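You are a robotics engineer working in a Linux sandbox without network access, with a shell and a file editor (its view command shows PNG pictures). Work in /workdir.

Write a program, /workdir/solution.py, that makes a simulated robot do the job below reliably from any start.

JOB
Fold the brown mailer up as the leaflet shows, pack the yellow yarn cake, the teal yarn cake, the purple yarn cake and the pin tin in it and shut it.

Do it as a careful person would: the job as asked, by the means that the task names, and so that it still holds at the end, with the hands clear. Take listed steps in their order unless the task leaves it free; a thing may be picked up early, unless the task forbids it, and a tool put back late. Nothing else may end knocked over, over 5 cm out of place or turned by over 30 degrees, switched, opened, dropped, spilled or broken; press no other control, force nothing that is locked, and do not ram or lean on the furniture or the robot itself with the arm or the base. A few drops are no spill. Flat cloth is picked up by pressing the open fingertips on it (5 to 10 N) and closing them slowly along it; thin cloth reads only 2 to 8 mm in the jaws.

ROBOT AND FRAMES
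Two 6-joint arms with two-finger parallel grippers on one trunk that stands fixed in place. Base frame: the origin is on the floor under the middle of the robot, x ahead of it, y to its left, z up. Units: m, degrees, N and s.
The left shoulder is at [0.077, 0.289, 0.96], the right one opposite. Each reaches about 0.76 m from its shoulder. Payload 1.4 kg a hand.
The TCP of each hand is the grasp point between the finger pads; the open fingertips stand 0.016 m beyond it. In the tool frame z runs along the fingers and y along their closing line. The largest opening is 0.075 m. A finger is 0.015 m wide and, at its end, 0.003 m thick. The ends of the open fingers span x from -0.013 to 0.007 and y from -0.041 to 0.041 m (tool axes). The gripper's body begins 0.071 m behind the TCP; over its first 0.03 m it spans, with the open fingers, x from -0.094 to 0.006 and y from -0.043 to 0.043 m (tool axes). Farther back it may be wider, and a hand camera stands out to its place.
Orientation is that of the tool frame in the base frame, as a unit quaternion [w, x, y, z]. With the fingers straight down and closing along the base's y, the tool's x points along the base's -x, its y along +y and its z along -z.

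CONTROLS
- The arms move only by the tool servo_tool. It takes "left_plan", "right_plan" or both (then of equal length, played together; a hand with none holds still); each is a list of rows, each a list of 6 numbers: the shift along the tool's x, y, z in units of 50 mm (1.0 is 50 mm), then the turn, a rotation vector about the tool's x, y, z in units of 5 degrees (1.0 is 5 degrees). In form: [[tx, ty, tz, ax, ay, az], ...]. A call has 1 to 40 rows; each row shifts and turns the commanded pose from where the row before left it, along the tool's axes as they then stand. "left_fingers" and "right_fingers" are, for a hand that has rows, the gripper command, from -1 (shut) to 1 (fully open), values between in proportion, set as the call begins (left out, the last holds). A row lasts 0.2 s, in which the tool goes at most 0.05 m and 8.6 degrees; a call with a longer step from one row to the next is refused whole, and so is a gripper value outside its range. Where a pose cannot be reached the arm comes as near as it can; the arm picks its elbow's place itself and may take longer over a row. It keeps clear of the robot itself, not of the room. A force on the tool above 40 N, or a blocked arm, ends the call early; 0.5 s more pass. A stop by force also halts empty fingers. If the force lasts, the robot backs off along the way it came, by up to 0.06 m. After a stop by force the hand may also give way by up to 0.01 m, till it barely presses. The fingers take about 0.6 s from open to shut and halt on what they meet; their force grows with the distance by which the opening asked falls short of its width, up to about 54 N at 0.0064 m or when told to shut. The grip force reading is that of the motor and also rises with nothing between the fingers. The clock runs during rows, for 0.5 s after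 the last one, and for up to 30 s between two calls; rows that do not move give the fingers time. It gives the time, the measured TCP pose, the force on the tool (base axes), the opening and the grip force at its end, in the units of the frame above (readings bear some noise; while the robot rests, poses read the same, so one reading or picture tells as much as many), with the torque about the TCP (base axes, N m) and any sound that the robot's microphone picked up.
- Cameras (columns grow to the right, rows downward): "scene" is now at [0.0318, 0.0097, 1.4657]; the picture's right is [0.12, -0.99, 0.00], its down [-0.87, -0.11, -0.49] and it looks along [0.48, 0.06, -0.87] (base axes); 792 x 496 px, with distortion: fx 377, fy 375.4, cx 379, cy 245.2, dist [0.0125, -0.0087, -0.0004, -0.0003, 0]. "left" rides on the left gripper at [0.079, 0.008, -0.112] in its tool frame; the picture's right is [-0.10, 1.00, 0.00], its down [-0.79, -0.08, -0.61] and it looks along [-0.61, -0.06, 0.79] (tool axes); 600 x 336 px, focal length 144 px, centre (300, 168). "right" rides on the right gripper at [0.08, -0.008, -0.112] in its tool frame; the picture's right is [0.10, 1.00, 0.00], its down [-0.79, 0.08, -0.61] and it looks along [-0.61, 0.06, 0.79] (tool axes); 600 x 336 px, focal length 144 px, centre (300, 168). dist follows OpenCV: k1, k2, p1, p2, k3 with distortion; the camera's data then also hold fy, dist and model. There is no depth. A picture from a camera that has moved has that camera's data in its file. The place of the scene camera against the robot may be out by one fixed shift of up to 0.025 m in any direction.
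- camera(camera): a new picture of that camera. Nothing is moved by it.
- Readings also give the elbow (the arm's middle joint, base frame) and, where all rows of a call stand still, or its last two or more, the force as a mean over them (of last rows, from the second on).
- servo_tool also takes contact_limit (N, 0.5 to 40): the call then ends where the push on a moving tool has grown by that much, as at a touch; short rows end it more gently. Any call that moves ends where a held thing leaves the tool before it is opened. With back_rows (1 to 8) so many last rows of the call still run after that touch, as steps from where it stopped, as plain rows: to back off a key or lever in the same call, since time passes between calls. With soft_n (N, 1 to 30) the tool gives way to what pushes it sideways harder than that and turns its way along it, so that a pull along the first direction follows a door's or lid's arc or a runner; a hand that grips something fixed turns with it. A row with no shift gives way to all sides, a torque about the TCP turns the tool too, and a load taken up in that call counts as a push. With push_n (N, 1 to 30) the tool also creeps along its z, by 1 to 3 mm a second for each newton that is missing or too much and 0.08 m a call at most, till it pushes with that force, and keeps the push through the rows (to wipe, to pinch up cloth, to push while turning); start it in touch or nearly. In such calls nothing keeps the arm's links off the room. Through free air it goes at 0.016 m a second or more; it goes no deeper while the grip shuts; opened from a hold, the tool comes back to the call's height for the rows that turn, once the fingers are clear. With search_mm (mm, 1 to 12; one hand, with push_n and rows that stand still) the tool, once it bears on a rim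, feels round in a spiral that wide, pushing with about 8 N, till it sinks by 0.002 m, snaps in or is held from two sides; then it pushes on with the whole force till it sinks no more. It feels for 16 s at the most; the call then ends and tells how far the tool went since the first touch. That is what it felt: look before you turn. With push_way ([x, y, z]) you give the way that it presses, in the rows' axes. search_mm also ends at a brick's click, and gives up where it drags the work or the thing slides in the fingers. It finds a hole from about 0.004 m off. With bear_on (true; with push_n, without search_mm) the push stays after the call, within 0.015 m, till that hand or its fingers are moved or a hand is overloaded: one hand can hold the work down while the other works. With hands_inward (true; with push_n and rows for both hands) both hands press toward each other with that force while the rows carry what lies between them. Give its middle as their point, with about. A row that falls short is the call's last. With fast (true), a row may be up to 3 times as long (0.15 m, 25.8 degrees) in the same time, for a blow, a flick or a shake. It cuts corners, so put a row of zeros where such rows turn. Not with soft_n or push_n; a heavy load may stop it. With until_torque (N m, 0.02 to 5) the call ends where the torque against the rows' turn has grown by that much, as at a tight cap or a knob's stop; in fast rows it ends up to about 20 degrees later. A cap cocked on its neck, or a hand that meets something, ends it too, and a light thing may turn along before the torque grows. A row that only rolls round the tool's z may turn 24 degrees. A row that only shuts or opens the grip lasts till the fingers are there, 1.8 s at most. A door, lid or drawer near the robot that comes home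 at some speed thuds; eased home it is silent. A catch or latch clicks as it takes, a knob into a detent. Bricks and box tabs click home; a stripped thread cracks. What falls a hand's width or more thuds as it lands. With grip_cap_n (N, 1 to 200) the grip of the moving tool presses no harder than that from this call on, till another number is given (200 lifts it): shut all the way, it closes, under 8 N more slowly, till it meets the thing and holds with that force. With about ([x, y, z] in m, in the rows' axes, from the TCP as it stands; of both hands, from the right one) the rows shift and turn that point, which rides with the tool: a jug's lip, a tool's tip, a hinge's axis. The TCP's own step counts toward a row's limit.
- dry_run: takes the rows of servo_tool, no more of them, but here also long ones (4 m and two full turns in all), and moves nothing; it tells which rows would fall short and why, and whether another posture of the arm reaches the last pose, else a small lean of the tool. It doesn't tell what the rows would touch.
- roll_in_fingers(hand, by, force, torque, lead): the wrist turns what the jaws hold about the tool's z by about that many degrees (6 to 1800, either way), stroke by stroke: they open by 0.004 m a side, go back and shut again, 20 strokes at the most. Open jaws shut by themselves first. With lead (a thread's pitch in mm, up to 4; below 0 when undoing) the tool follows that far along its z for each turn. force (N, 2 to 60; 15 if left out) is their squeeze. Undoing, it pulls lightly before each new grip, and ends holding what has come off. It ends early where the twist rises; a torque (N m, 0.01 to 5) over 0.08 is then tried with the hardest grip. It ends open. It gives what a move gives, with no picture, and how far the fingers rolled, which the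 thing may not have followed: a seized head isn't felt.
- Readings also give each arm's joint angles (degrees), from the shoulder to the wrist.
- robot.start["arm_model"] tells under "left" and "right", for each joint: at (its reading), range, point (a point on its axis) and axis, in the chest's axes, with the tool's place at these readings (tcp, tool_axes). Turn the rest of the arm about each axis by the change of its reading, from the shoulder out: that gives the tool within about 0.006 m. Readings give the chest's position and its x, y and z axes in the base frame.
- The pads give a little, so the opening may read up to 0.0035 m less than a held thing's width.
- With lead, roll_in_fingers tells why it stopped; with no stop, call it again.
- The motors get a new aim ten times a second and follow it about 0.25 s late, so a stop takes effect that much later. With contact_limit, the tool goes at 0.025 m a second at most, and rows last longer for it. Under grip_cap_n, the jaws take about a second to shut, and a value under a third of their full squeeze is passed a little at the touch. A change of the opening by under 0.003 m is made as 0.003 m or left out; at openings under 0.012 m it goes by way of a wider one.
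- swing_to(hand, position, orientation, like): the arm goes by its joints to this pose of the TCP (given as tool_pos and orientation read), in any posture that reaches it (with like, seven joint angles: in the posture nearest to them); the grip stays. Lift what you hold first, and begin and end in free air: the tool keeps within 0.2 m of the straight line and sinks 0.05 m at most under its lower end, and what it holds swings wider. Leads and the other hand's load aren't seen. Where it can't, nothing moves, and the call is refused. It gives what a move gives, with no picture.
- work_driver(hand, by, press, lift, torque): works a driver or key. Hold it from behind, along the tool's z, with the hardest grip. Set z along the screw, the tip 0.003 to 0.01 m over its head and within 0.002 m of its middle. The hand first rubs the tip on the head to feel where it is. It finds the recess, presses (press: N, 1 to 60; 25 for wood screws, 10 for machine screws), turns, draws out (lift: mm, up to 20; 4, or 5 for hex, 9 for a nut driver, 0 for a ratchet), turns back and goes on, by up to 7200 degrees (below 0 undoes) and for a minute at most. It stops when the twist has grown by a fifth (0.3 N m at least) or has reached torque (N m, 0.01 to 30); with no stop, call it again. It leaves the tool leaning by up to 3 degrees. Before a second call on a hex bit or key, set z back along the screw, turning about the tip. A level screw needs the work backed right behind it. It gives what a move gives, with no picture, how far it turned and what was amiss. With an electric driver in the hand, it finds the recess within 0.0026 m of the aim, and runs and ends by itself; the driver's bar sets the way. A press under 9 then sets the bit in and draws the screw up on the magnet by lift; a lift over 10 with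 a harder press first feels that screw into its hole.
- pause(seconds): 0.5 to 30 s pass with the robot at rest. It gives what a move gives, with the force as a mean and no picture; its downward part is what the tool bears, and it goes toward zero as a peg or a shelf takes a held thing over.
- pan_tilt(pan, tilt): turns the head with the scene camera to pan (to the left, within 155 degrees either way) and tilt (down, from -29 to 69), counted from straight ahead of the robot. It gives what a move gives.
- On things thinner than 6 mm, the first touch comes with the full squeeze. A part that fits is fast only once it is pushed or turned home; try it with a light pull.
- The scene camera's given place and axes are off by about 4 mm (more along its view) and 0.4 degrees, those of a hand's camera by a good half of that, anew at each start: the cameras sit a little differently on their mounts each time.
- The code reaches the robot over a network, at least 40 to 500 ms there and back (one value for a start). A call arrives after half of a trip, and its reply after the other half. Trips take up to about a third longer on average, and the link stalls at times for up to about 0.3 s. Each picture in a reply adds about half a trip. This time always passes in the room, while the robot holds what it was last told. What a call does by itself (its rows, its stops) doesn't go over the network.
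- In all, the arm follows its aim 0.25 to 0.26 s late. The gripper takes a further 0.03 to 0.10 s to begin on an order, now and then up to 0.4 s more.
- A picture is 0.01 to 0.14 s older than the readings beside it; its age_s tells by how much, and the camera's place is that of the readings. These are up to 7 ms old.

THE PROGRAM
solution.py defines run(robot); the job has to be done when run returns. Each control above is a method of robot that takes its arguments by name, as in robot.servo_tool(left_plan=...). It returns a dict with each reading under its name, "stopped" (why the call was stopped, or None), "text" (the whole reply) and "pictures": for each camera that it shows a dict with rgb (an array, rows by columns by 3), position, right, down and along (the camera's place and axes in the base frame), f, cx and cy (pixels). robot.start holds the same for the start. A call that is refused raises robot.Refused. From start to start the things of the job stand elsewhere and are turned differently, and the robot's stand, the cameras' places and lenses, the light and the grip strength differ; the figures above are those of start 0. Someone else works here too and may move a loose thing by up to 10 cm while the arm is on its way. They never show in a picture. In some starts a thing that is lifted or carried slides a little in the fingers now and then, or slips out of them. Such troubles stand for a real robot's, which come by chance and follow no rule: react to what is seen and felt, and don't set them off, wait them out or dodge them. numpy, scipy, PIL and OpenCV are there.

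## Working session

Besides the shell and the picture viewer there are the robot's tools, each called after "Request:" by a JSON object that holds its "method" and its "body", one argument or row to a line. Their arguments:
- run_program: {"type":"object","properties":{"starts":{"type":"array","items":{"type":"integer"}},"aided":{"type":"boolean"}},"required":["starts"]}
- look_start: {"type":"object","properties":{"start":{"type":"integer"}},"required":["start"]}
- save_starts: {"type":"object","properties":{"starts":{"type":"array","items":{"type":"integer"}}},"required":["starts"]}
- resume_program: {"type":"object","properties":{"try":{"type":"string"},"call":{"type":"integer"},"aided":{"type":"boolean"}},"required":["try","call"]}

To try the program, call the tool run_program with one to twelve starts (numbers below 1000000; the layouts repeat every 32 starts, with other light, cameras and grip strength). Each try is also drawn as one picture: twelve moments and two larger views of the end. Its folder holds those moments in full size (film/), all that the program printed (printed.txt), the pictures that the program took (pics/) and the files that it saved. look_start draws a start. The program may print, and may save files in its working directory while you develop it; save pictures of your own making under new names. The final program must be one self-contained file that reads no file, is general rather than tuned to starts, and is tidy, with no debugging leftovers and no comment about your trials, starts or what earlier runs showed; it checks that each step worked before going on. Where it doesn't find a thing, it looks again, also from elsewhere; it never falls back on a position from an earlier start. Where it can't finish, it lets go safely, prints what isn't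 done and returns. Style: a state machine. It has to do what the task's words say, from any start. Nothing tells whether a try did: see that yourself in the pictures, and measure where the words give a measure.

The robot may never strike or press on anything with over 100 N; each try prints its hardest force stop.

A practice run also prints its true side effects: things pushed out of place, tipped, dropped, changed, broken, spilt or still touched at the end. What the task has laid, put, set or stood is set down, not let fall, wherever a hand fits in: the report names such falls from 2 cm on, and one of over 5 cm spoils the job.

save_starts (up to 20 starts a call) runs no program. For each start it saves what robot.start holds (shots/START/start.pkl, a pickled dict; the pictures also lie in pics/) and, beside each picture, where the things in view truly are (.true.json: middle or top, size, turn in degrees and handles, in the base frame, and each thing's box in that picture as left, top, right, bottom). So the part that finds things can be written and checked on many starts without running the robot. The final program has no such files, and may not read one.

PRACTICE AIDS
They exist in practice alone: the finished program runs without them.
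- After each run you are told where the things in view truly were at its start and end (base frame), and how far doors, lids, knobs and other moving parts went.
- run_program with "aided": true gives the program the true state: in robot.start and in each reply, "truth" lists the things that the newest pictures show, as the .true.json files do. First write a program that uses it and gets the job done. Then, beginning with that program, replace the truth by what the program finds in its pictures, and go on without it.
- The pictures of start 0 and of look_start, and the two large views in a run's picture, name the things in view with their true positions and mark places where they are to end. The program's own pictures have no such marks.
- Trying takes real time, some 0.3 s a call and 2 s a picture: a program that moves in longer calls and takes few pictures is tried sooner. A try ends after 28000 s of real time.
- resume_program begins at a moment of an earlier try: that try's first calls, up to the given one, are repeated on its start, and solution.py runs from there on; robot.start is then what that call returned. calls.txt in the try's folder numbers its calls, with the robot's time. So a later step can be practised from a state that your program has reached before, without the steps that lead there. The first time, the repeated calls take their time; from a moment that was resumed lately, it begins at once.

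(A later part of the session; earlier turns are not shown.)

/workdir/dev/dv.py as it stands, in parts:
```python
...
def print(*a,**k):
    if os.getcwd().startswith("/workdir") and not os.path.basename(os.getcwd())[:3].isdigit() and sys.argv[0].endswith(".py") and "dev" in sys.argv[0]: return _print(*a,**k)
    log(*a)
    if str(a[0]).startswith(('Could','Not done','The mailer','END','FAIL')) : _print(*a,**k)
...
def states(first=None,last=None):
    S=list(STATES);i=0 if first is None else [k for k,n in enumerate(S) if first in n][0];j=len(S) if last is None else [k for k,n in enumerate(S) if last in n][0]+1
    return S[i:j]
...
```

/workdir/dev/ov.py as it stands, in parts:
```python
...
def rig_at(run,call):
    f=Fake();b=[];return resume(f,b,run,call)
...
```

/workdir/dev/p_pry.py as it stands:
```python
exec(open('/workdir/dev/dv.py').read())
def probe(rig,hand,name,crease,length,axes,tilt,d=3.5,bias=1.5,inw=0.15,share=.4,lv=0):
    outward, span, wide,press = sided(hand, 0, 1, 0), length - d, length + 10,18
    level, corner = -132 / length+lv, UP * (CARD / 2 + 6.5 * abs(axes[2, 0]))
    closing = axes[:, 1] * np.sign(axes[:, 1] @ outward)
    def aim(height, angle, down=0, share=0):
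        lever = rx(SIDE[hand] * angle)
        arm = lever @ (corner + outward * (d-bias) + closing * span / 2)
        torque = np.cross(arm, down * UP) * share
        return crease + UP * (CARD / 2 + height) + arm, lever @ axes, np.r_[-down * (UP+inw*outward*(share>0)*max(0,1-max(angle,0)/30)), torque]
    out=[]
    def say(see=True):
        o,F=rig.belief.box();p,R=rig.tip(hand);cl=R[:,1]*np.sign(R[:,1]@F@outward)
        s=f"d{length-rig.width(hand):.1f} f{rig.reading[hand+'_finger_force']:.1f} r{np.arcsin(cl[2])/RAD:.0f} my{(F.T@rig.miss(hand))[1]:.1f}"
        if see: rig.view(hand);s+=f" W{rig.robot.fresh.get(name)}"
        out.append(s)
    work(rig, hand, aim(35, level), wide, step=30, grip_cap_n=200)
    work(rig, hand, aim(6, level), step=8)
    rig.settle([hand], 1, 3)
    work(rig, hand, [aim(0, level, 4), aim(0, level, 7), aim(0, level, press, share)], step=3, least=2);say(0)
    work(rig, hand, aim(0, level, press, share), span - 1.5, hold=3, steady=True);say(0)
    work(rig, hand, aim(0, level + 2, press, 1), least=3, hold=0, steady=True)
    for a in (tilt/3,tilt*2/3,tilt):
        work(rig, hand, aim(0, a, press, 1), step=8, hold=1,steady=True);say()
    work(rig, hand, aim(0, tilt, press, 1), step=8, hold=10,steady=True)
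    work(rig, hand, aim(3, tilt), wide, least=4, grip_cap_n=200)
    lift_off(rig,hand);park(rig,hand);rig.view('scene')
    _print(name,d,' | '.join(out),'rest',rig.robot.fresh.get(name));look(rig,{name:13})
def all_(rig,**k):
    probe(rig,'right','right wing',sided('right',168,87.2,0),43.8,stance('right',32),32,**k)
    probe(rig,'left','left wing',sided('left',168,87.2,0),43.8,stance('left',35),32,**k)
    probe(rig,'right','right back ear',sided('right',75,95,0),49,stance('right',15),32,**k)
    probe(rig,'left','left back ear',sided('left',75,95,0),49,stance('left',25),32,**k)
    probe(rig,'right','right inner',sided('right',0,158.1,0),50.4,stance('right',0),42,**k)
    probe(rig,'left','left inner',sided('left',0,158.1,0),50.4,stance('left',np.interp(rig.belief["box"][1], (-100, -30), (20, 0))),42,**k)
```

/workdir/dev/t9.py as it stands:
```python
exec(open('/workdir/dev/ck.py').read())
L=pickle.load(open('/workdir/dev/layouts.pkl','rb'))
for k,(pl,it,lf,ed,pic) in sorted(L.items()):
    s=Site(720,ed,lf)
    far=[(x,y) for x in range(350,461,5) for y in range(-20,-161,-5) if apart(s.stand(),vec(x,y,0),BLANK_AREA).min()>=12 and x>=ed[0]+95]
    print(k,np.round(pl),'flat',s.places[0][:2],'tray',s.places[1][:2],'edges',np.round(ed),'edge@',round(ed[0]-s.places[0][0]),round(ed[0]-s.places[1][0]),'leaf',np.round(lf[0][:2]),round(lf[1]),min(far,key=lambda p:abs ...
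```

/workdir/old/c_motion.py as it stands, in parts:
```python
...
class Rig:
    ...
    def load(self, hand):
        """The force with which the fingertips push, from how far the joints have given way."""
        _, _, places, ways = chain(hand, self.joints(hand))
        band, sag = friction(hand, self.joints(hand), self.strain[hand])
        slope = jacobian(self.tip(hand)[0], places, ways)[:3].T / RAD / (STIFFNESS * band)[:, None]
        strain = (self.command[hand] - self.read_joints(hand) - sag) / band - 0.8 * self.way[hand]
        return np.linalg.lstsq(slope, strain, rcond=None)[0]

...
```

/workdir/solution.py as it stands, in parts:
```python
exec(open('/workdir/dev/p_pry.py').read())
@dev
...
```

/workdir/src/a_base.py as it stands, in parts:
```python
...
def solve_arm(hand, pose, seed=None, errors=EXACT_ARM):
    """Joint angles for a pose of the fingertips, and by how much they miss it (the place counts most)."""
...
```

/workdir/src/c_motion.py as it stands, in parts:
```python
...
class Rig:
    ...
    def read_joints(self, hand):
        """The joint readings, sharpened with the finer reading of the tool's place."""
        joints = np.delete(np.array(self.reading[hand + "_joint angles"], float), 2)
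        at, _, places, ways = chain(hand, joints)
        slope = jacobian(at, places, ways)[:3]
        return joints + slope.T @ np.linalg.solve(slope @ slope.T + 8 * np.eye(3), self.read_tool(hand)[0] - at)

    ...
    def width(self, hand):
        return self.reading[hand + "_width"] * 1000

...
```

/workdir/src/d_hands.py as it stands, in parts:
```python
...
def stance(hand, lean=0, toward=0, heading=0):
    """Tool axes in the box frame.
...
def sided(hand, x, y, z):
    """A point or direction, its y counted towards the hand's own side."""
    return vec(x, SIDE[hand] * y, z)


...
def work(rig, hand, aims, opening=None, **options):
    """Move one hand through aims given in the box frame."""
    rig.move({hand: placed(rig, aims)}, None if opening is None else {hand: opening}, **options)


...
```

```bash
cd /workdir; cat dev/ov.py | head -30; cat > dev/t22.py <<'E'
exec(open('/workdir/dev/ov.py').read())
run,h,a,b=sys.argv[1],sys.argv[2],int(sys.argv[3]),int(sys.argv[4])
S=pickle.load(open(f'runs/{run}/states.pkl','rb'))
for c in range(a,b):
    if c not in S: continue
    r=rig_at(run,c)
    o,F=r.belief.box();p,R=r.tip(h);w=r.width(h);outw=F@sided(h,0,1,0)
    cl=F.T@R[:,1]*np.sign(R[:,1]@outw);p=F.T@(p-o);T=pickle.loads(S[c])[1]['brown mailer']
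    print(c,f"roll{np.arcsin(cl[2])/RAD:5.1f} yaw{np.arcsin(cl[0])/RAD:5.1f} pin{p-cl*w/2} out{p+cl*w/2} w{w:4.1f} f{r.reading[h+'_finger_force']:4.1f}",r.read_joints(h),np.array(r.reading[h+'_ft_force']),T['centre'][:2])
E
python3 dev/t22.py 130_start149 right 123 137; python3 dev/t22.py 129_start149 right 125 139; ls runs/130_start149/pics | head
```

```text
exec(open('/workdir/dev/ck.py').read())
import json
from PIL import Image
def load_view(path):
    d=json.load(open(path[:-4]+'.json'));d['rgb']=np.array(Image.open(path).convert('RGB'));return d
class Fake:
    start=None;Refused=Exception
def rig_at(run,call):
    f=Fake();b=[];return resume(f,b,run,call)
def view_at(rig,path):
    name=path[:-4].split('_')[-1];v=View(name,load_view(path))
    if name in HANDS: v.read_tool,v.joints=rig.read_tool(name),rig.joints(name)
    return v
def topdown(v,pose,S=0.25,z=720,X=(900,100),Y=(750,-650)):
    xs,ys=np.meshgrid(np.arange(X[0],X[1],-1/S),np.arange(Y[0],Y[1],-1/S),indexing='ij')
    uv=v.project(np.stack([xs,ys,0*xs+z],-1),pose).astype(np.float32)
    return cv2.remap(v.rgb,uv[...,0],uv[...,1],cv2.INTER_LINEAR).astype(np.uint8)
123 roll -3.2 yaw  0.2 pin[167.7 -81.   12.5] out[ 167.9 -134.5    9.4] w53.6 f 0.0 [ 11.5  44.6 102.3  -2.3  91.2   4.3] [-0.6 -0.7  2.1] [0.378, -0.105]
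124 roll -2.9 yaw -0.0 pin[168.1 -83.   12.4] out[ 168.1 -136.6    9.8] w53.6 f 0.1 [ 11.2  44.5 102.4  -2.3  91.6   4.2] [1.5 0.8 0.7] [0.378, -0.105]
125 roll -3.1 yaw  0.1 pin[159.4 -80.7   0.5] out[ 159.5 -134.2   -2.4] w53.6 f 0.1 [ 11.7  45.9 102.4  -1.6  90.9   4.5] [ 2.1 -3.  12. ] [0.378, -0.105]
126 roll -3.4 yaw  0.0 pin[158.5 -86.7  -0.1] out[ 158.6 -126.6   -2.4] w39.9 f 6.2 [ 11.7  45.9 102.4  -1.3  90.7   4.7] [ 2.  -3.3 12.6] [0.377, -0.104]
127 roll -1.6 yaw  0.0 pin[158.4 -87.2   0.3] out[ 158.4 -127.1   -0.9] w39.9 f 6.5 [ 12.4  45.8 102.   -0.7  92.7   4.3] [-1.2 -2.2 11.4] [0.377, -0.104]
128 roll  9.8 yaw  0.2 pin[158.7 -85.7   0.6] out[ 158.9 -125.1    7.3] w39.9 f 6.6 [ 17.3  47.   98.6   3.8 104.7   3.1] [-1.1 -2.6 12.6] [0.377, -0.104]
129 roll  9.8 yaw  0.2 pin[158.7 -85.7   0.6] out[ 158.9 -125.1    7.3] w39.9 f 6.6 [ 17.3  47.   98.6   3.8 104.7   3.1] [-1.1 -2.6 12.6] [0.377, -0.104]
130 roll 20.2 yaw  0.8 pin[158.9 -84.7   0.5] out[ 159.4 -122.2   14.2] w39.9 f 6.4 [ 21.4  49.6  94.2   8.3 115.2   1.9] [ 0.5 -1.5 12.8] [0.377, -0.104]
131 roll 20.2 yaw  0.8 pin[158.9 -84.7   0.5] out[ 159.4 -122.2   14.2] w39.9 f 6.4 [ 21.4  49.6  94.2   8.3 115.2   1.9] [ 0.5 -1.5 12.8] [0.377, -0.104]
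132 roll 31.6 yaw  1.9 pin[159.2 -85.   -0.6] out[ 160.5 -117.4   19.4] w38.1 f 0.1 [ 25.5  53.7  89.2  12.3 126.1  -0. ] [-1.4 -1.1 14. ] [0.377, -0.104]
133 roll 31.6 yaw  1.9 pin[159.2 -85.   -0.6] out[ 160.5 -117.4   19.4] w38.1 f 0.1 [ 25.5  53.7  89.2  12.3 126.1  -0. ] [-1.4 -1.1 14. ] [0.377, -0.104]
134 roll 31.7 yaw  1.9 pin[159.3 -85.   -0.6] out[ 160.5 -117.4   19.4] w38.1 f 0.1 [ 25.5  53.7  89.1  12.3 126.2  -0. ] [-1.6 -2.1 14.3] [0.377, -0.104]
135 roll 33.5 yaw -0.2 pin[171.8 -82.9   9.5] out[ 171.6 -127.9   39.3] w53.9 f 0.1 [ 25.1  52.9  88.3  11.2 128.9  -0.8] [ 0.1  0.4 -2. ] [0.377, -0.104]
136 roll 31.8 yaw  0.4 pin[149.2 -61.1  71.4] out[ 149.6 -106.9   99.8] w53.9 f 0.0 [ 28.4  42.8  89.9  22.1 128.3   3.3] [ 2.6  0.6 -1.3] [0.377, -0.104]
126 roll -3.0 yaw -0.3 pin[167.2 -80.4  12. ] out[ 166.9 -136.     9.1] w55.6 f 0.0 [ 11.6  44.4 102.4  -2.2  91.6   4.6] [-0.3 -0.9 -2.5] [0.378, -0.105]
127 roll -3.1 yaw  0.3 pin[159.4 -79.3   3.2] out[ 159.6 -134.8    0.2] w55.6 f 0.0 [ 11.8  45.3 102.9  -1.9  90.9   4.3] [-3.2 -1.6  8.7] [0.378, -0.105]
128 roll -3.0 yaw  0.2 pin[159.4 -84.7   2.9] out[ 159.6 -129.7    0.5] w45.1 f 3.6 [ 11.8  45.3 102.8  -1.9  91.2   4.4] [-5.5 -3.   7.6] [0.378, -0.105]
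129 roll -3.2 yaw  0.3 pin[156.5 -83.5  -0. ] out[ 156.7 -128.5   -2.6] w45.1 f 3.8 [ 11.9  45.7 102.8  -1.4  90.8   4.5] [ 1.4 -2.2 11.8] [0.378, -0.105]
130 roll -3.1 yaw  0.3 pin[156.4 -85.9  -0.1] out[ 156.6 -128.1   -2.4] w42.3 f 6.4 [ 11.8  45.6 102.8  -1.4  90.9   4.4] [ 2.3 -3.3 12. ] [0.378, -0.105]
131 roll -1.6 yaw  0.1 pin[156.7 -86.1  -0. ] out[ 156.8 -128.4   -1.2] w42.3 f 6.6 [ 12.4  45.9 101.7   0.2  92.6   4.2] [-1.7 -1.5 14.4] [0.378, -0.105]
132 roll 10.3 yaw  0.4 pin[156.8 -84.4   0.1] out[ 157.1 -126.     7.7] w42.3 f 5.0 [ 17.5  47.   98.5   4.3 105.1   3. ] [-1.8 -4.  14.4] [0.378, -0.105]
133 roll 10.3 yaw  0.4 pin[156.8 -84.4   0.1] out[ 157.1 -126.     7.7] w42.3 f 5.0 [ 17.5  47.   98.5   4.3 105.1   3. ] [-1.8 -4.  14.4] [0.378, -0.105]
134 roll 21.0 yaw  0.9 pin[156.8 -84.8   0.5] out[ 157.5 -122.    14.8] w39.9 f10.0 [ 21.8  49.6  94.2   8.8 116.    1.9] [-2.2 -3.4 14.9] [0.378, -0.105]
135 roll 21.0 yaw  0.9 pin[156.8 -84.8   0.5] out[ 157.5 -122.    14.8] w39.9 f10.0 [ 21.8  49.6  94.2   8.8 116.    1.9] [-2.2 -3.4 14.9] [0.378, -0.105]
136 roll 31.6 yaw  1.2 pin[157.9 -83.6   0.4] out[ 158.6 -117.3   21.1] w39.5 f 8.0 [ 25.7  53.5  89.1  13.  126.5   1.1] [-1.8 -2.6 17.2] [0.378, -0.105]
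137 roll 31.6 yaw  1.2 pin[157.9 -83.6   0.4] out[ 158.6 -117.3   21.1] w39.5 f 8.0 [ 25.7  53.5  89.1  13.  126.5   1.1] [-1.8 -2.6 17.2] [0.378, -0.105]
138 roll 31.7 yaw  1.1 pin[157.9 -83.7   0.4] out[ 158.7 -117.3   21.1] w39.5 f 7.7 [ 25.7  53.6  89.   13.  126.6   1.1] [-2.2 -3.2 16.2] [0.378, -0.105]
150_scene.json
150_scene.png
159_right.json
159_right.png
161_right.json
161_right.png
163_right.json
163_right.png
169_scene.json
169_scene.png
```

```bash
cd /workdir; cat dev/mont.py; python3 - <<'E'
from PIL import Image
ims=[Image.open(f'runs/130_start149/pics/{n}_right.png').crop((200,130,400,336)).resize((700,721),Image.BICUBIC) for n in (159,161,163)]
W=Image.new('RGB',(2100,721))
for i,m in enumerate(ims): W.paste(m,(700*i,0))
W.save('dev/m.png')
E
```

```text
import sys,glob,os
from PIL import Image, ImageDraw
# usage: mont.py run cols scale [crop l,t,r,b] names...
runs=sorted(glob.glob('/workdir/runs/*'),key=lambda p:int(os.path.basename(p).split('_')[0]))
run=runs[int(sys.argv[1])] if sys.argv[1].startswith('-') else glob.glob(f'/workdir/runs/{int(sys.argv[1]):03d}_*')[0]
cols=int(sys.argv[2]);sc=float(sys.argv[3]);names=sys.argv[4:];crop=None
if ',' in names[0]: crop=tuple(map(int,names[0].split(',')));names=names[1:]
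fs=[]
for n in names:
    sl=slice(None)
    if ':' in n:
        n,*a=n.split(':'); sl=slice(*[int(x) if x else None for x in a])
    fs+=sorted(glob.glob(f'{run}/pics/*{n}*.png'),key=lambda p:int(os.path.basename(p).split('_')[0]))[sl]
ims=[]
for f in fs:
    im=Image.open(f).convert('RGB')
    if crop and ('scene' in f or not any('scene' in g for g in fs)): im=im.crop(crop)
    k=sc if not ims or 'scene' in f else ims[0].width/im.width;im=im.resize((int(im.width*k),int(im.height*k)),Image.LANCZOS); ImageDraw.Draw(im).text((3,3),os.path.basename(f)[:-4],fill=(255,0,0)); ims.append(im)
w=max(i.width for i in ims);h=max(i.height for i in ims)
M=Image.new('RGB',(w*min(cols,len(ims)),h*((len(ims)+cols-1)//cols)))
for i,im in enumerate(ims): M.paste(im,(i%cols*w,i//cols*h))
M.save('/workdir/dev/m.png'); print(run,M.size,len(ims))
```

View /workdir/dev/m.png

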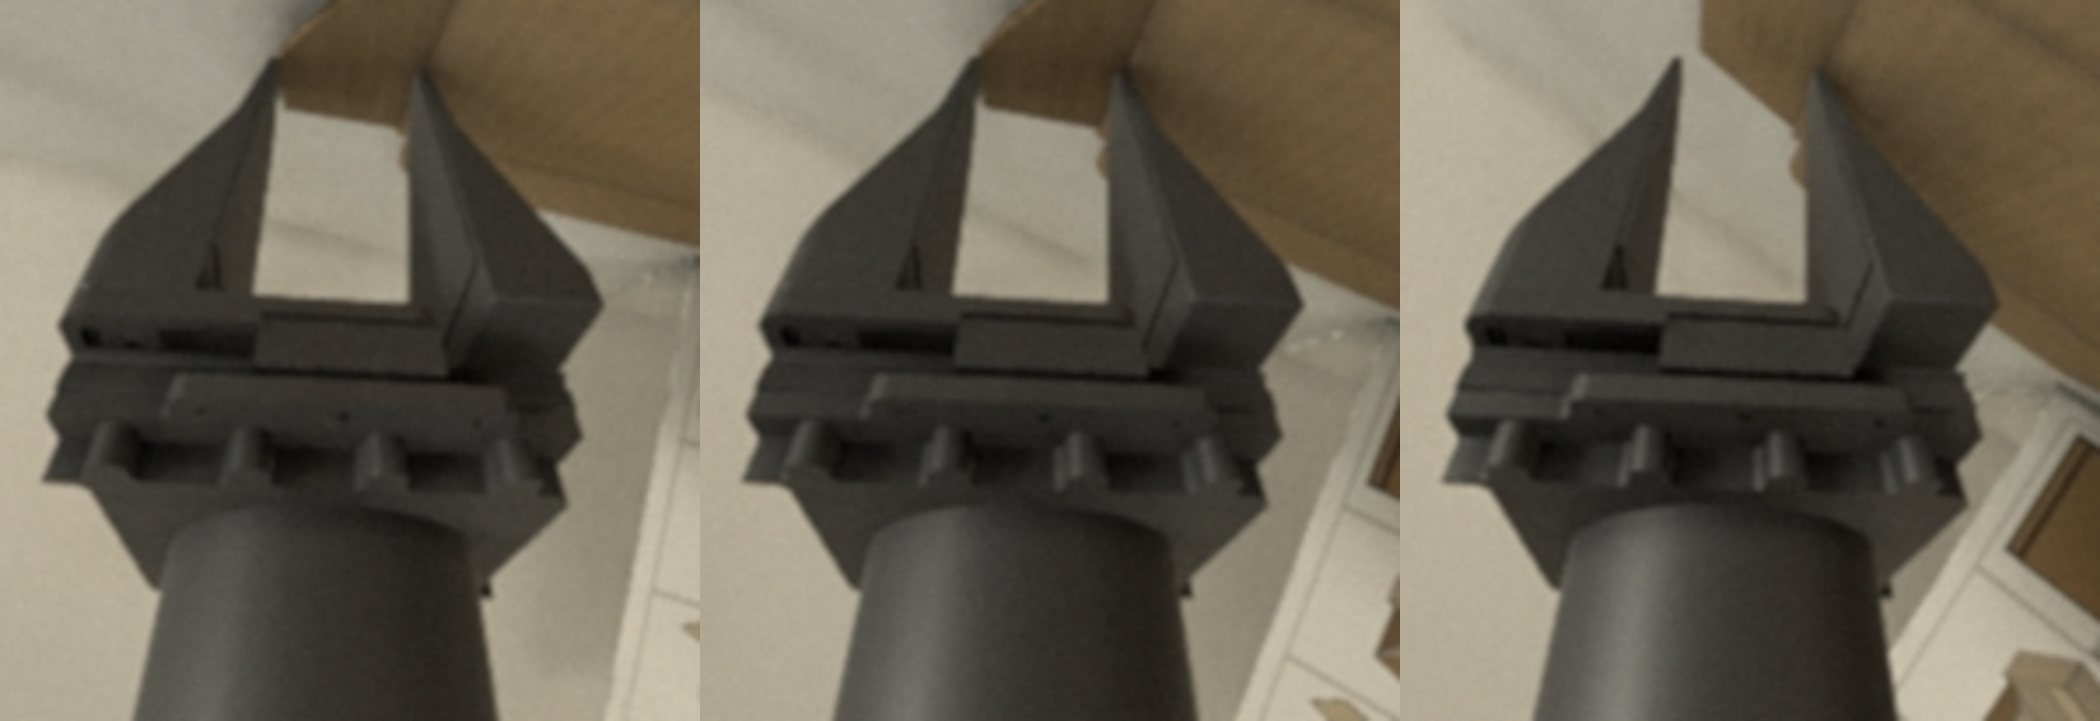

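```bash
cd /workdir; python3 - <<'E'
s=open('dev/p_pry.py').read()
s=s.replace("[aim(0, level, 4), aim(0, level, 7), aim(0, level, press, share)], step=3, least=2);say(0)","aim(0,level),step=3,hold=1);say(0)\n    work(rig,hand,[aim(0, level, 7), aim(0, level, press, share)], least=2);say(0)")
s=s.replace("my{(F.T@rig.miss(hand))[1]:.1f}","m{np.round(F.T@rig.miss(hand))}")
s=s.replace("168","180").replace("stance('left',25)","stance('left',35)")
open('dev/p_pry.py','w').write(s)
E
cat > dev/t23.py <<'E'
exec(open('/workdir/dev/ov.py').read())
r=rig_at('122_start149',121)
for bx,by in((350,-130),(378,-105),(390,-20),(390,-130),(410,-60),(435,-20),(435,-130)):
    out=[]
    for lean in (25,32,40,48):
        ok=[]
        for x in (168,180):
            m=0
            for a in (-3,15,32):
                ax=rx(-a)@stance('right',lean)
                j,miss=solve_arm('right',(vec(bx+x,by-109,727+a*.35),ax));m=max(m,miss)
            ok.append(f'{m:.0f}/{j[2]:.0f}')
        out.append(f'{lean}:'+','.join(ok))
    print(bx,by,*out)
E
python3 dev/t23.py; python3 dev/t9.py 2>/dev/null | cut -c1-110 | head -34
```

```text
350 -130 25:0/89,0/85 32:0/100,0/96 40:0/111,0/108 48:0/120,0/117
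378 -105 25:0/75,0/70 32:0/87,0/83 40:0/99,0/96 48:0/109,0/106
390 -20 25:0/41,0/30 32:0/62,0/57 40:0/78,0/74 48:0/91,0/88
390 -130 25:0/75,0/70 32:0/88,0/83 40:0/100,0/96 48:0/109,0/106
410 -60 25:0/46,0/36 32:0/66,0/60 40:0/81,0/77 48:0/93,0/90
435 -20 25:4/30,5/30 32:0/35,1/30 40:0/61,0/56 48:0/77,0/73
435 -130 25:0/53,0/45 32:0/70,0/65 40:0/85,0/81 48:0/96,0/92
0 [440. -56.  -3.] flat [430. -20.] tray [390. -20.] edges [ 324. -396.] edge@ -106 -66 leaf [602. 132.] -4 (4
1 [ 445. -104.   -3.] flat [390. -20.] tray [390. -20.] edges [ 276. -446.] edge@ -114 -114 leaf [607.  99.] -
2 [289. -13. -10.] flat [390. -20.] tray [390. -20.] edges [ 200. -346.] edge@ -190 -190 leaf [538. 228.] 7 (3
3 [320. 105.   4.] flat [390. -20.] tray [390. -20.] edges [ 228. -296.] edge@ -162 -162 leaf [566. 238.] 6 (3
4 [390. -33. -18.] flat [390. -20.] tray [390. -20.] edges [ 274. -446.] edge@ -116 -116 leaf [609. 114.] 0 (3
5 [305.   3.   7.] flat [390. -20.] tray [390. -20.] edges [ 206. -346.] edge@ -184 -184 leaf [546. 185.] 16 (
6 [ 436. -224.   95.] flat [390. -75.] tray [390. -20.] edges [ 226. -498.] edge@ -164 -164 leaf [555.  70.] 0
7 [476. -74.   0.] flat [390. -20.] tray [390. -20.] edges [ 278. -396.] edge@ -112 -112 leaf [637. 186.] 4 (3
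8 [ 488. -113.  116.] flat [390. -20.] tray [390. -20.] edges [ 274. -396.] edge@ -116 -116 leaf [546. 178.] -
9 [499.   0. 104.] flat [390. -20.] tray [390. -20.] edges [ 272. -346.] edge@ -118 -118 leaf [634. 216.] -2 (
10 [461. -19. -16.] flat [390. -20.] tray [390. -20.] edges [ 274. -398.] edge@ -116 -116 leaf [595. 178.] -6 
11 [385. -40. -49.] flat [375. -25.] tray [390. -20.] edges [ 222. -446.] edge@ -153 -168 leaf [595.  73.] 6 (
12 [384. -15.  12.] flat [390. -20.] tray [390. -20.] edges [ 278 -396] edge@ -112 -112 leaf [642. 130.] 9 (39
13 [434. -90. -90.] flat [ 390. -105.] tray [390. -20.] edges [ 198. -496.] edge@ -192 -192 leaf [533.  42.] 0
14 [375.  47. -16.] flat [390. -20.] tray [390. -20.] edges [ 202. -346.] edge@ -188 -188 leaf [482. 181.] -4 
15 [414. -38.  13.] flat [390. -20.] tray [390. -20.] edges [ 278. -396.] edge@ -112 -112 leaf [619. 137.] 16 
16 [334.  -5.   3.] flat [390. -20.] tray [390. -20.] edges [ 200. -394.] edge@ -190 -190 leaf [539. 160.] 6 (
17 [338. -87. -15.] flat [390. -20.] tray [390. -20.] edges [ 226. -446.] edge@ -164 -164 leaf [538. 137.] -2 
18 [301. -89. -10.] flat [390. -20.] tray [390. -20.] edges [ 206. -396.] edge@ -184 -184 leaf [521. 142.] 0 (
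19 [ 516. -100. -115.] flat [390. -20.] tray [390. -20.] edges [ 274. -448.] edge@ -116 -116 leaf [641. 148.] 
20 [325.  73.  -1.] flat [390. -20.] tray [390. -20.] edges [ 200. -346.] edge@ -190 -190 leaf [543. 175.] 8 (
21 [ 438. -264.   75.] flat [380. -95.] tray [390. -20.] edges [ 276. -496.] edge@ -104 -114 leaf [653. -21.] 
22 [ 409. -106.   19.] flat [390. -60.] tray [390. -20.] edges [ 224. -446.] edge@ -166 -166 leaf [549.  86.] 
23 [ 349. -102.   -6.] flat [390. -55.] tray [390. -20.] edges [ 228. -496.] edge@ -162 -162 leaf [510. 106.] 
24 [396. -44.  25.] flat [390. -20.] tray [390. -20.] edges [ 276. -446.] edge@ -114 -114 leaf [628.  85.] 2 (
25 [364. -82. 135.] flat [390. -20.] tray [390. -20.] edges [ 202. -346.] edge@ -188 -188 leaf [525. 179.] 8 (
26 [439. -34.  -5.] flat [390. -20.] tray [390. -20.] edges [ 276. -396.] edge@ -114 -114 leaf [551. 199.] -2 
27 [ 338. -255.   86.] flat [390. -55.] tray [380. -20.] edges [ 200. -446.] edge@ -190 -180 leaf [489. 103.] 
28 [336.   4.  10.] flat [390. -20.] tray [390. -20.] edges [ 224. -396.] edge@ -166 -166 leaf [587. 188.] 0 (
29 [406. -74.   8.] flat [390. -25.] tray [390. -20.] edges [ 226. -446.] edge@ -164 -164 leaf [571. 121.] -2 
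30 [464.  81. -65.] flat [390. -20.] tray [390. -20.] edges [ 274. -298.] edge@ -116 -116 leaf [636. 235.] 16 
31 [481. 110. -37.] flat [430. -20.] tray [392. -20.] edges [ 326. -296.] edge@ -104 -66 leaf [655. 219.] -2 (
```

Request:
{"method": "resume_program", "body": {
  "try": "122_start149",
  "call": 121,
  "aided": true
}}

```text
start 149: the program ran to its end; ended at 402 s after 122 calls; force stops 0; side effects: none; picture: runs/131_start149/film.png
truly, at the start (base frame, m): brown mailer middle [0.438, -0.264, 0.721], turned -15.0 degrees; yellow yarn cake middle [0.37, -0.434, 0.734], turned 167.0 degrees; brown mailer inside top [0.439, -0.26, 0.723], turned -15.0 degrees; teal yarn cake middle [0.576, -0.459, 0.734], turned 64.0 degrees; purple yarn cake middle [0.356, 0.023, 0.734], turned -97.0 degrees; pin tin middle [0.33, 0.092, 0.73], turned -118.0 degrees; brown mailer left front ear middle [0.303, -0.309, 0.721], turned to -0.0 degrees (shut 90.0, open 0.0); brown mailer front wall middle [0.417, -0.342, 0.721], turned to 0.0 degrees (shut 90.0, open 0.0); brown mailer left lid wing middle [0.378, -0.081, 0.721], turned to 0.0 degrees (shut 90.0, open 0.0); brown mailer left outer wall middle [0.318, -0.231, 0.721], turned to -0.0 degrees (shut 90.0, open 0.0); brown mailer left wall top middle [0.289, -0.224, 0.721], turned to -0.0 degrees (shut 90.0, open 0.0); brown mailer left back ear middle [0.345, -0.157, 0.721], turned to 0.0 degrees (shut 90.0, open 0.0); brown mailer left inner wall middle [0.261, -0.216, 0.721], turned to -0.0 degrees (shut 90.0, open 0.0); brown mailer lid middle [0.48, -0.11, 0.721], turned to -0.0 degrees (shut 90.0, open 0.0); brown mailer tuck flap middle [0.5, -0.038, 0.721], turned to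 -0.0 degrees (shut 90.0, open 0.0); brown mailer right front ear middle [0.532, -0.372, 0.721], turned to -0.0 degrees (shut 90.0, open 0.0)
truly, at the end (base frame, m): brown mailer middle [0.376, -0.1, 0.722], turned -87.0 degrees; yellow yarn cake middle [0.37, -0.434, 0.734], turned 167.0 degrees; brown mailer inside top [0.38, -0.1, 0.723], turned -87.0 degrees; teal yarn cake middle [0.576, -0.459, 0.734], turned 64.0 degrees; purple yarn cake middle [0.311, -0.391, 0.734], turned -81.0 degrees; pin tin middle [0.402, 0.351, 0.73], turned -117.0 degrees; brown mailer right inner wall middle [0.385, -0.282, 0.73], turned to 20.3 degrees (shut 90.0, open 0.0); brown mailer right front ear middle [0.303, -0.222, 0.722], turned to 0.1 degrees (shut 90.0, open 0.0); brown mailer right wall top middle [0.384, -0.255, 0.722], turned to -0.3 degrees (shut 90.0, open 0.0); brown mailer right outer wall middle [0.382, -0.225, 0.722], turned to 0.0 degrees (shut 90.0, open 0.0); brown mailer right back ear middle [0.461, -0.214, 0.726], turned to 11.4 degrees (shut 90.0, open 0.0); brown mailer front wall middle [0.296, -0.104, 0.722], turned to 0.0 degrees (shut 90.0, open 0.0); brown mailer left inner wall middle [0.366, 0.083, 0.729], turned to 16.7 degrees (shut 90.0, open 0.0); brown mailer right lid wing middle [0.542, -0.197, 0.725], turned to 12.0 degrees (shut 90.0, open 0.0); brown mailer back wall middle [0.456, -0.096, 0.722], turned to 0.0 degrees (shut 90.0, open 0.0); brown mailer left wall top middle [0.368, 0.055, 0.722], turned to -0.4 degrees (shut 90.0, open 0.0)
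truly, parts that move: brown mailer left front ear turns from 90 (shut) to 0 (open) degrees: -0 at the start, -0 to -0 on the way, 0 at the end; brown mailer front wall turns from 90 (shut) to 0 (open) degrees: 0 at the start, 0 to 0 on the way, 0 at the end; brown mailer left lid wing turns from 90 (shut) to 0 (open) degrees: 0 at the start, 0 to 23.4 on the way, 5.5 at the end; brown mailer left outer wall turns from 90 (shut) to 0 (open) degrees: -0 at the start, -0.1 to -0 on the way, 0 at the end; brown mailer left wall top turns from 90 (shut) to 0 (open) degrees: -0 at the start, -0.4 to 0.3 on the way, -0.4 at the end; brown mailer left back ear turns from 90 (shut) to 0 (open) degrees: 0 at the start, 0 to 34.8 on the way, 11.9 at the end; brown mailer left inner wall turns from 90 (shut) to 0 (open) degrees: -0 at the start, -0 to 44.1 on the way, 16.7 at the end; brown mailer lid turns from 90 (shut) to 0 (open) degrees: -0 at the start, -0 to 0.1 on the way, -0 at the end
right wing 3.5 d-9.8 f0.1 r-3 m[1. 1. 1.] | d-9.8 f0.2 r-3 m[ 5. -2.  6.] | d3.9 f7.4 r-4 m[ 6. -3.  6.] | d3.9 f6.9 r10 m[ 7. -2.  7.] W13.8 | d3.9 f6.8 r20 m[ 6. -2.  7.] W24.5 | d3.9 f5.8 r31 m[ 6. -2.  7.] W35.0 rest 11.9
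left wing 3.5 d-10.4 f0.1 r-3 m[ 1. -1.  2.] | d-10.4 f0.2 r-2 m[ 5. -1.  5.] | d2.9 f9.9 r-3 m[ 6. -0.  5.] | d3.5 f5.6 r11 m[ 5. -0.  5.] W14.1 | d3.9 f5.0 r20 m[ 5. -0.  5.] W23.4 | d5.3 f0.1 r28 m[ 4. -1.  6.] W3.2 rest None
right back ear 3.5 d-9.8 f0.0 r-3 m[ 1.  0. -0.] | d-9.8 f0.1 r-3 m[ 5. -2.  5.] | d4.2 f5.7 r-3 m[ 7. -3.  5.] | d4.2 f5.4 r9 m[ 7. -3.  5.] W12.6 | d4.2 f4.6 r20 m[ 6. -3.  5.] W23.5 | d4.6 f4.9 r30 m[ 5. -4.  5.] W33.7 rest 11.3
left back ear 3.5 d-9.4 f0.0 r-2 m[-1. -2.  1.] | d-9.4 f0.1 r-2 m[ 3. -3.  5.] | d3.5 f10.2 r-2 m[ 4. -3.  4.] | d3.5 f10.0 r11 m[ 3. -2.  4.] W13.1 | d3.5 f10.3 r21 m[ 2. -1.  4.] W24.0 | d3.9 f9.7 r32 m[ 2. -1.  4.] W34.7 rest None
right inner 3.5 d-8.0 f0.0 r-3 m[ 0. -0.  0.] | d-8.0 f0.0 r-3 m[ 0. -2.  4.] | d3.5 f7.9 r-3 m[ 0. -2.  4.] | d3.5 f7.5 r13 m[ 0. -3.  3.] W16.3 | d3.5 f6.9 r27 m[ 0. -3.  4.] W30.0 | d3.5 f7.1 r41 m[-0. -3.  4.] W44.0 rest 20.3
left inner 3.5 d-8.8 f0.1 r-3 m[-1. -1.  1.] | d-8.8 f0.0 r-2 m[ 1. -1.  3.] | d3.5 f9.6 r-2 m[ 2. -2.  3.] | d3.5 f9.0 r14 m[ 2. -1.  3.] W16.1 | d3.5 f9.1 r28 m[ 2. -1.  3.] W29.9 | d3.9 f7.4 r42 m[ 2. -0.  3.] W44.0 rest 16.7
END call 243
```

```bash
cd /workdir; python3 - <<'E'
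s=open('dev/p_pry.py').read()
s=s.replace("d=3.5,bias","d=2.5,bias")
s=s.replace("    for a in (tilt/3,tilt*2/3,tilt):\n","    work(rig, hand, aim(0, 12, press, 1), step=8, hold=0,steady=True);say(0)\n    work(rig, hand, aim(0, 13, press, 1), span-4.7, hold=2,steady=True);say()\n    for a in (tilt,):\n")
s=s.replace("aim(0,level),step=3,hold=1);say(0)","aim(0,level),step=3,hold=1)").replace("least=2);say(0)","least=2)").replace(" m{np.round(F.T@rig.miss(hand))}","")
s=s.replace("aim(0, tilt, press, 1), step=8, hold=10,steady=True)","aim(0, tilt, press, 1), step=8, hold=10,steady=True);say(0)")
open('dev/p_pry.py','w').write(s)
E
grep -n ">> lift the lid" runs/122_start1*/log.txt runs/112*/log.txt | head -20
```

```text
runs/122_start128/log.txt:18:[107] t183 >> lift the lid's edge
runs/122_start132/log.txt:20:[115] t231 >> lift the lid's edge
runs/122_start149/log.txt:22:[121] t221 >> lift the lid's edge
runs/122_start149/log.txt:27:[135] t249 >> lift the lid's edge
runs/122_start149/log.txt:32:[148] t275 >> lift the lid's edge
runs/122_start149/log.txt:37:[162] t303 >> lift the lid's edge
runs/122_start159/log.txt:22:[124] t224 >> lift the lid's edge
runs/122_start159/log.txt:27:[137] t252 >> lift the lid's edge
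runs/112_start100/log.txt:54:[265] t517 >> lift the lid's edge
runs/112_start109/log.txt:46:[201] t394 >> lift the lid's edge
runs/112_start111/log.txt:38:[166] t358 >> lift the lid's edge
runs/112_start96/log.txt:32:[165] t319 >> lift the lid's edge
```

Request:
{"method": "resume_program", "body": {
  "try": "122_start149",
  "call": 121,
  "aided": true
}}

```text
start 149: the program ran to its end; ended at 270 s after 30 calls; force stops 0; side effects: yarn box left dust is still touched; picture: runs/132_start149/film.png
truly, at the start (base frame, m): brown mailer middle [0.438, -0.264, 0.721], turned -15.0 degrees; yellow yarn cake middle [0.37, -0.434, 0.734], turned 167.0 degrees; brown mailer inside top [0.439, -0.26, 0.723], turned -15.0 degrees; teal yarn cake middle [0.576, -0.459, 0.734], turned 64.0 degrees; purple yarn cake middle [0.356, 0.023, 0.734], turned -97.0 degrees; pin tin middle [0.33, 0.092, 0.73], turned -118.0 degrees; brown mailer left front ear middle [0.303, -0.309, 0.721], turned to -0.0 degrees (shut 90.0, open 0.0); brown mailer front wall middle [0.417, -0.342, 0.721], turned to 0.0 degrees (shut 90.0, open 0.0); brown mailer left lid wing middle [0.378, -0.081, 0.721], turned to 0.0 degrees (shut 90.0, open 0.0); brown mailer left outer wall middle [0.318, -0.231, 0.721], turned to -0.0 degrees (shut 90.0, open 0.0); brown mailer left wall top middle [0.289, -0.224, 0.721], turned to -0.0 degrees (shut 90.0, open 0.0); brown mailer left back ear middle [0.345, -0.157, 0.721], turned to 0.0 degrees (shut 90.0, open 0.0); brown mailer left inner wall middle [0.261, -0.216, 0.721], turned to -0.0 degrees (shut 90.0, open 0.0); brown mailer lid middle [0.48, -0.11, 0.721], turned to -0.0 degrees (shut 90.0, open 0.0); brown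 mailer tuck flap middle [0.5, -0.038, 0.721], turned to -0.0 degrees (shut 90.0, open 0.0); brown mailer right front ear middle [0.532, -0.372, 0.721], turned to -0.0 degrees (shut 90.0, open 0.0)
truly, at the end (base frame, m): brown mailer middle [0.377, -0.105, 0.722], turned -87.0 degrees; yellow yarn cake middle [0.37, -0.434, 0.734], turned 167.0 degrees; brown mailer inside top [0.381, -0.105, 0.723], turned -87.0 degrees; teal yarn cake middle [0.576, -0.459, 0.734], turned 64.0 degrees; purple yarn cake middle [0.311, -0.391, 0.734], turned -81.0 degrees; pin tin middle [0.402, 0.351, 0.73], turned -117.0 degrees; brown mailer left lid wing middle [0.532, 0.008, 0.727], turned to 15.8 degrees (shut 90.0, open 0.0); brown mailer left back ear middle [0.45, 0.017, 0.722], turned to 0.2 degrees (shut 90.0, open 0.0); brown mailer lid middle [0.536, -0.097, 0.721], turned to 0.1 degrees (shut 90.0, open 0.0); brown mailer tuck flap middle [0.611, -0.094, 0.722], turned to 0.1 degrees (shut 90.0, open 0.0); brown mailer back wall middle [0.457, -0.101, 0.722], turned to -0.1 degrees (shut 90.0, open 0.0); brown mailer left outer wall middle [0.371, 0.02, 0.722], turned to 0.0 degrees (shut 90.0, open 0.0); brown mailer left wall top middle [0.369, 0.05, 0.722], turned to -0.0 degrees (shut 90.0, open 0.0); brown mailer left inner wall middle [0.368, 0.079, 0.722], turned to 0.0 degrees (shut 90.0, open 0.0); brown mailer right lid wing middle [0.542, -0.203, 0.723], turned to 3.5 degrees (shut 90.0, open 0.0); brown mailer right back ear middle [0.461, -0.22, 0.722], turned to 0.1 degrees (shut 90.0, open 0.0)
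truly, parts that move: brown mailer left front ear turns from 90 (shut) to 0 (open) degrees: -0 at the start, -0 to -0 on the way, -0 at the end; brown mailer front wall turns from 90 (shut) to 0 (open) degrees: 0 at the start, 0 to 0 on the way, 0 at the end; brown mailer left lid wing turns from 90 (shut) to 0 (open) degrees: 0 at the start, 0 to 15.8 on the way, 15.8 at the end; brown mailer left outer wall turns from 90 (shut) to 0 (open) degrees: -0 at the start, -0 to -0 on the way, 0 at the end; brown mailer left wall top turns from 90 (shut) to 0 (open) degrees: -0 at the start, -0 to -0 on the way, -0 at the end; brown mailer left back ear turns from 90 (shut) to 0 (open) degrees: 0 at the start, 0 to 0.2 on the way, 0.2 at the end; brown mailer left inner wall turns from 90 (shut) to 0 (open) degrees: -0 at the start, -0 to -0 on the way, 0 at the end; brown mailer lid turns from 90 (shut) to 0 (open) degrees: -0 at the start, -0 to 0.1 on the way, 0.1 at the end
right wing 2.5 d2.5 f8.6 r-3 | d3.5 f4.0 r11 | d6.0 f7.6 r12 W15.1 | d8.1 f0.0 r31 W0.0 | d8.1 f0.1 r31 rest 3.4
FAILURE the left hand cannot reach [551.   9. 734.]
END call 151
```

```bash
cd /workdir; sed -n '/^class Belief/,$p' src/b_vision.py; sed -n '/^def find_edges/,/^def /p' src/b_vision.py | head -70
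```

```text
class Belief:
    """A Kalman filter over the arms' and cameras' errors, the mailer's place and its creases' angles."""

    def __init__(self):
        self.state = np.zeros(len(SPREAD))
        self.state[WHERE["table"]] = 720
        self.cover = np.diag(SPREAD ** 2)

    def __getitem__(self, name):
        return self.state[WHERE[name]]

    def reset(self, index, value, spread):
        self.cover[index, :] = self.cover[:, index] = 0
        self.cover[index, index] = np.square(spread)
        self.state[index] = value

    def copy(self):
        other = Belief()
        other.state, other.cover = self.state.copy(), self.cover.copy()
        return other

    def expect(self, angles, spread):
        for name, angle in angles.items():
            self.reset(WHERE["creases"][CREASES.index(name)], angle, spread)

    def angles(self, state=None):
        return dict(zip(CREASES, (self.state if state is None else state)[WHERE["creases"]]))

    def box(self, state=None):
        state = self.state if state is None else state
        x, y, yaw = state[WHERE["box"]]
        return vec(x, y, state[WHERE["table"]][0]), rz(yaw)

    def camera(self, view, state=None):
        """The camera's true pose in the base frame."""
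        state = self.state if state is None else state
        lens = state[WHERE[view.name + " camera"]]
        place, axes = view.read_pose
        if view.name in HANDS:
            read_place, read_axes = view.read_tool
            at, frame = chain(view.name, view.joints, state[WHERE[view.name]])[:2]
            place = at + frame @ (read_axes.T @ (place - read_place) + lens[:3])
            axes = frame @ turn(lens[3:]) @ read_axes.T @ axes
        else:
            place, axes = place + lens[:3], turn(lens[3:]) @ axes
        jitter = state[WHERE["jitter"]]
        return place + jitter[:3], turn(jitter[3:]) @ axes

    def camera_on_box(self, view, state=None):
        (place, axes), (origin, frame) = self.camera(view, state), self.box(state)
        return frame.T @ (place - origin), frame.T @ axes

    def pixels(self, view, index, state):
        points = folded(panel_frames(self.angles(state)), EDGE_PANEL[index], EDGE_POINTS[index])
        return view.project(points, self.camera_on_box(view, state))

    def slopes(self, view, index, normals, state, unknowns):
        """How far each of these edge samples moves along its normal for a step of each unknown (pixels)."""
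        pixels, slope = self.pixels(view, index, state), np.zeros((len(index), len(state)))
        for i in np.concatenate([WHERE[name] for name in unknowns]):
            moved = self.pixels(view, index, state + 0.01 * np.eye(len(state))[i]) - pixels
            slope[:, i] = np.sum(moved * normals, axis=1) / 0.01
        return slope

    def outline(self, view, state):
        return silhouette(view, self.camera_on_box(view, state), panel_frames(self.angles(state)))

    def update(self, view, gauge=True, noise=0.6):
        """Fit the mailer's outline in the view, and with gauge the camera too; gives the share that was found."""
        unknowns = ["box", "creases", "jitter"] + gauge * ["table", view.name + " camera", *{view.name} & set(HANDS)]
        self.reset(WHERE["jitter"], 0, SPREAD[WHERE["jitter"]] * (1 if view.name in HANDS else 0.1))
        state, certainty = self.state.copy(), np.linalg.inv(self.cover)
        warmest = np.inf if view.name in HANDS else warmth(table_colour(view, self.camera(view), self["table"][0])) + 0.2
        for width in (1, 0.75, 0.5, 0.25, 0, 0):
            index, pixels, normals = self.outline(view, state)
            if len(index) < 10:
                return 0.0
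            slope = self.slopes(view, index, normals, state, unknowns)
            reach = 2.5 * np.clip(1.6 * np.sqrt(np.sum(slope @ self.cover * slope, axis=1)), 3.2, 12) ** width
            offsets, found = find_edges(view, pixels, normals, reach, warmest)
            if found.sum() < 10:
                return 0.0
            index, targets, normals = index[found], (pixels + offsets[:, None] * normals)[found], normals[found]
            miss, slope, scale = -offsets[found], slope[found], reach[found] / 4
            for _ in range(4):
                weight = 1 / (1 + (miss / scale) ** 2) / np.maximum(noise, scale) ** 2
                total = (slope.T * weight) @ slope + certainty
                state = state - np.linalg.solve(total, slope.T @ (weight * miss) + certainty @ (state - self.state))
                miss = np.sum((self.pixels(view, index, state) - targets) * normals, axis=1)
        share = np.sum(np.abs(miss) < 1.2) / len(found)
        if share > 0.25:
            self.state, self.cover = state, np.linalg.inv(total)
        return share
def find_edges(view, pixels, normals, reach, warmest):
    """How far along each normal, within its reach, brown card gives way to a paler ground, and where it does so at all."""
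    steps = np.arange(-np.ceil(reach.max()) - 3, np.ceil(reach.max()) + 3.01, 0.5)
    line = pixels[:, None] + steps[None, :, None] * normals[:, None]
    across = (normals[:, ::-1] * (-1, 1))[:, None]
    colour = sum(sample(view.rgb, line + k * across) for k in (-1, 0, 1)) / 3
    inner = (colour[:, :-12] + colour[:, 1:-11] + colour[:, 2:-10]) / 3
    outer = (colour[:, 12:] + colour[:, 11:-1] + colour[:, 10:-2]) / 3
    steps, blue = steps[6:-6], colour[..., 2]
    likely = ((warmth(outer) < np.minimum(warmth(inner) - 0.2, warmest))
              & (outer[..., 2] > 1.15 * inner[..., 2]) & (inner.sum(-1) > 60))
    rise = (blue[:, 7:-5] + blue[:, 8:-4] - blue[:, 5:-7] - blue[:, 4:-8]) / (outer[..., 2] + 1)
    away = np.abs(steps) / reach[:, None]
    score = np.where(likely & (away <= 1), rise, 0) * np.exp(-0.5 * away ** 2)
    best, rows = score.argmax(1), np.arange(len(pixels))
    found = (score[rows, best] > 0.15) & (best > 0) & (best < len(steps) - 1)
    best = np.clip(best, 1, len(steps) - 2)
    a, b, c = rise[rows, best - 1], rise[rows, best], rise[rows, best + 1]
    return steps[best] + 0.5 * np.clip(0.5 * (a - c) / np.minimum(a - 2 * b + c, -1e-6), -1, 1), found


# ---------------------------------------------------------------- what the robot believes

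def state_layout():
```

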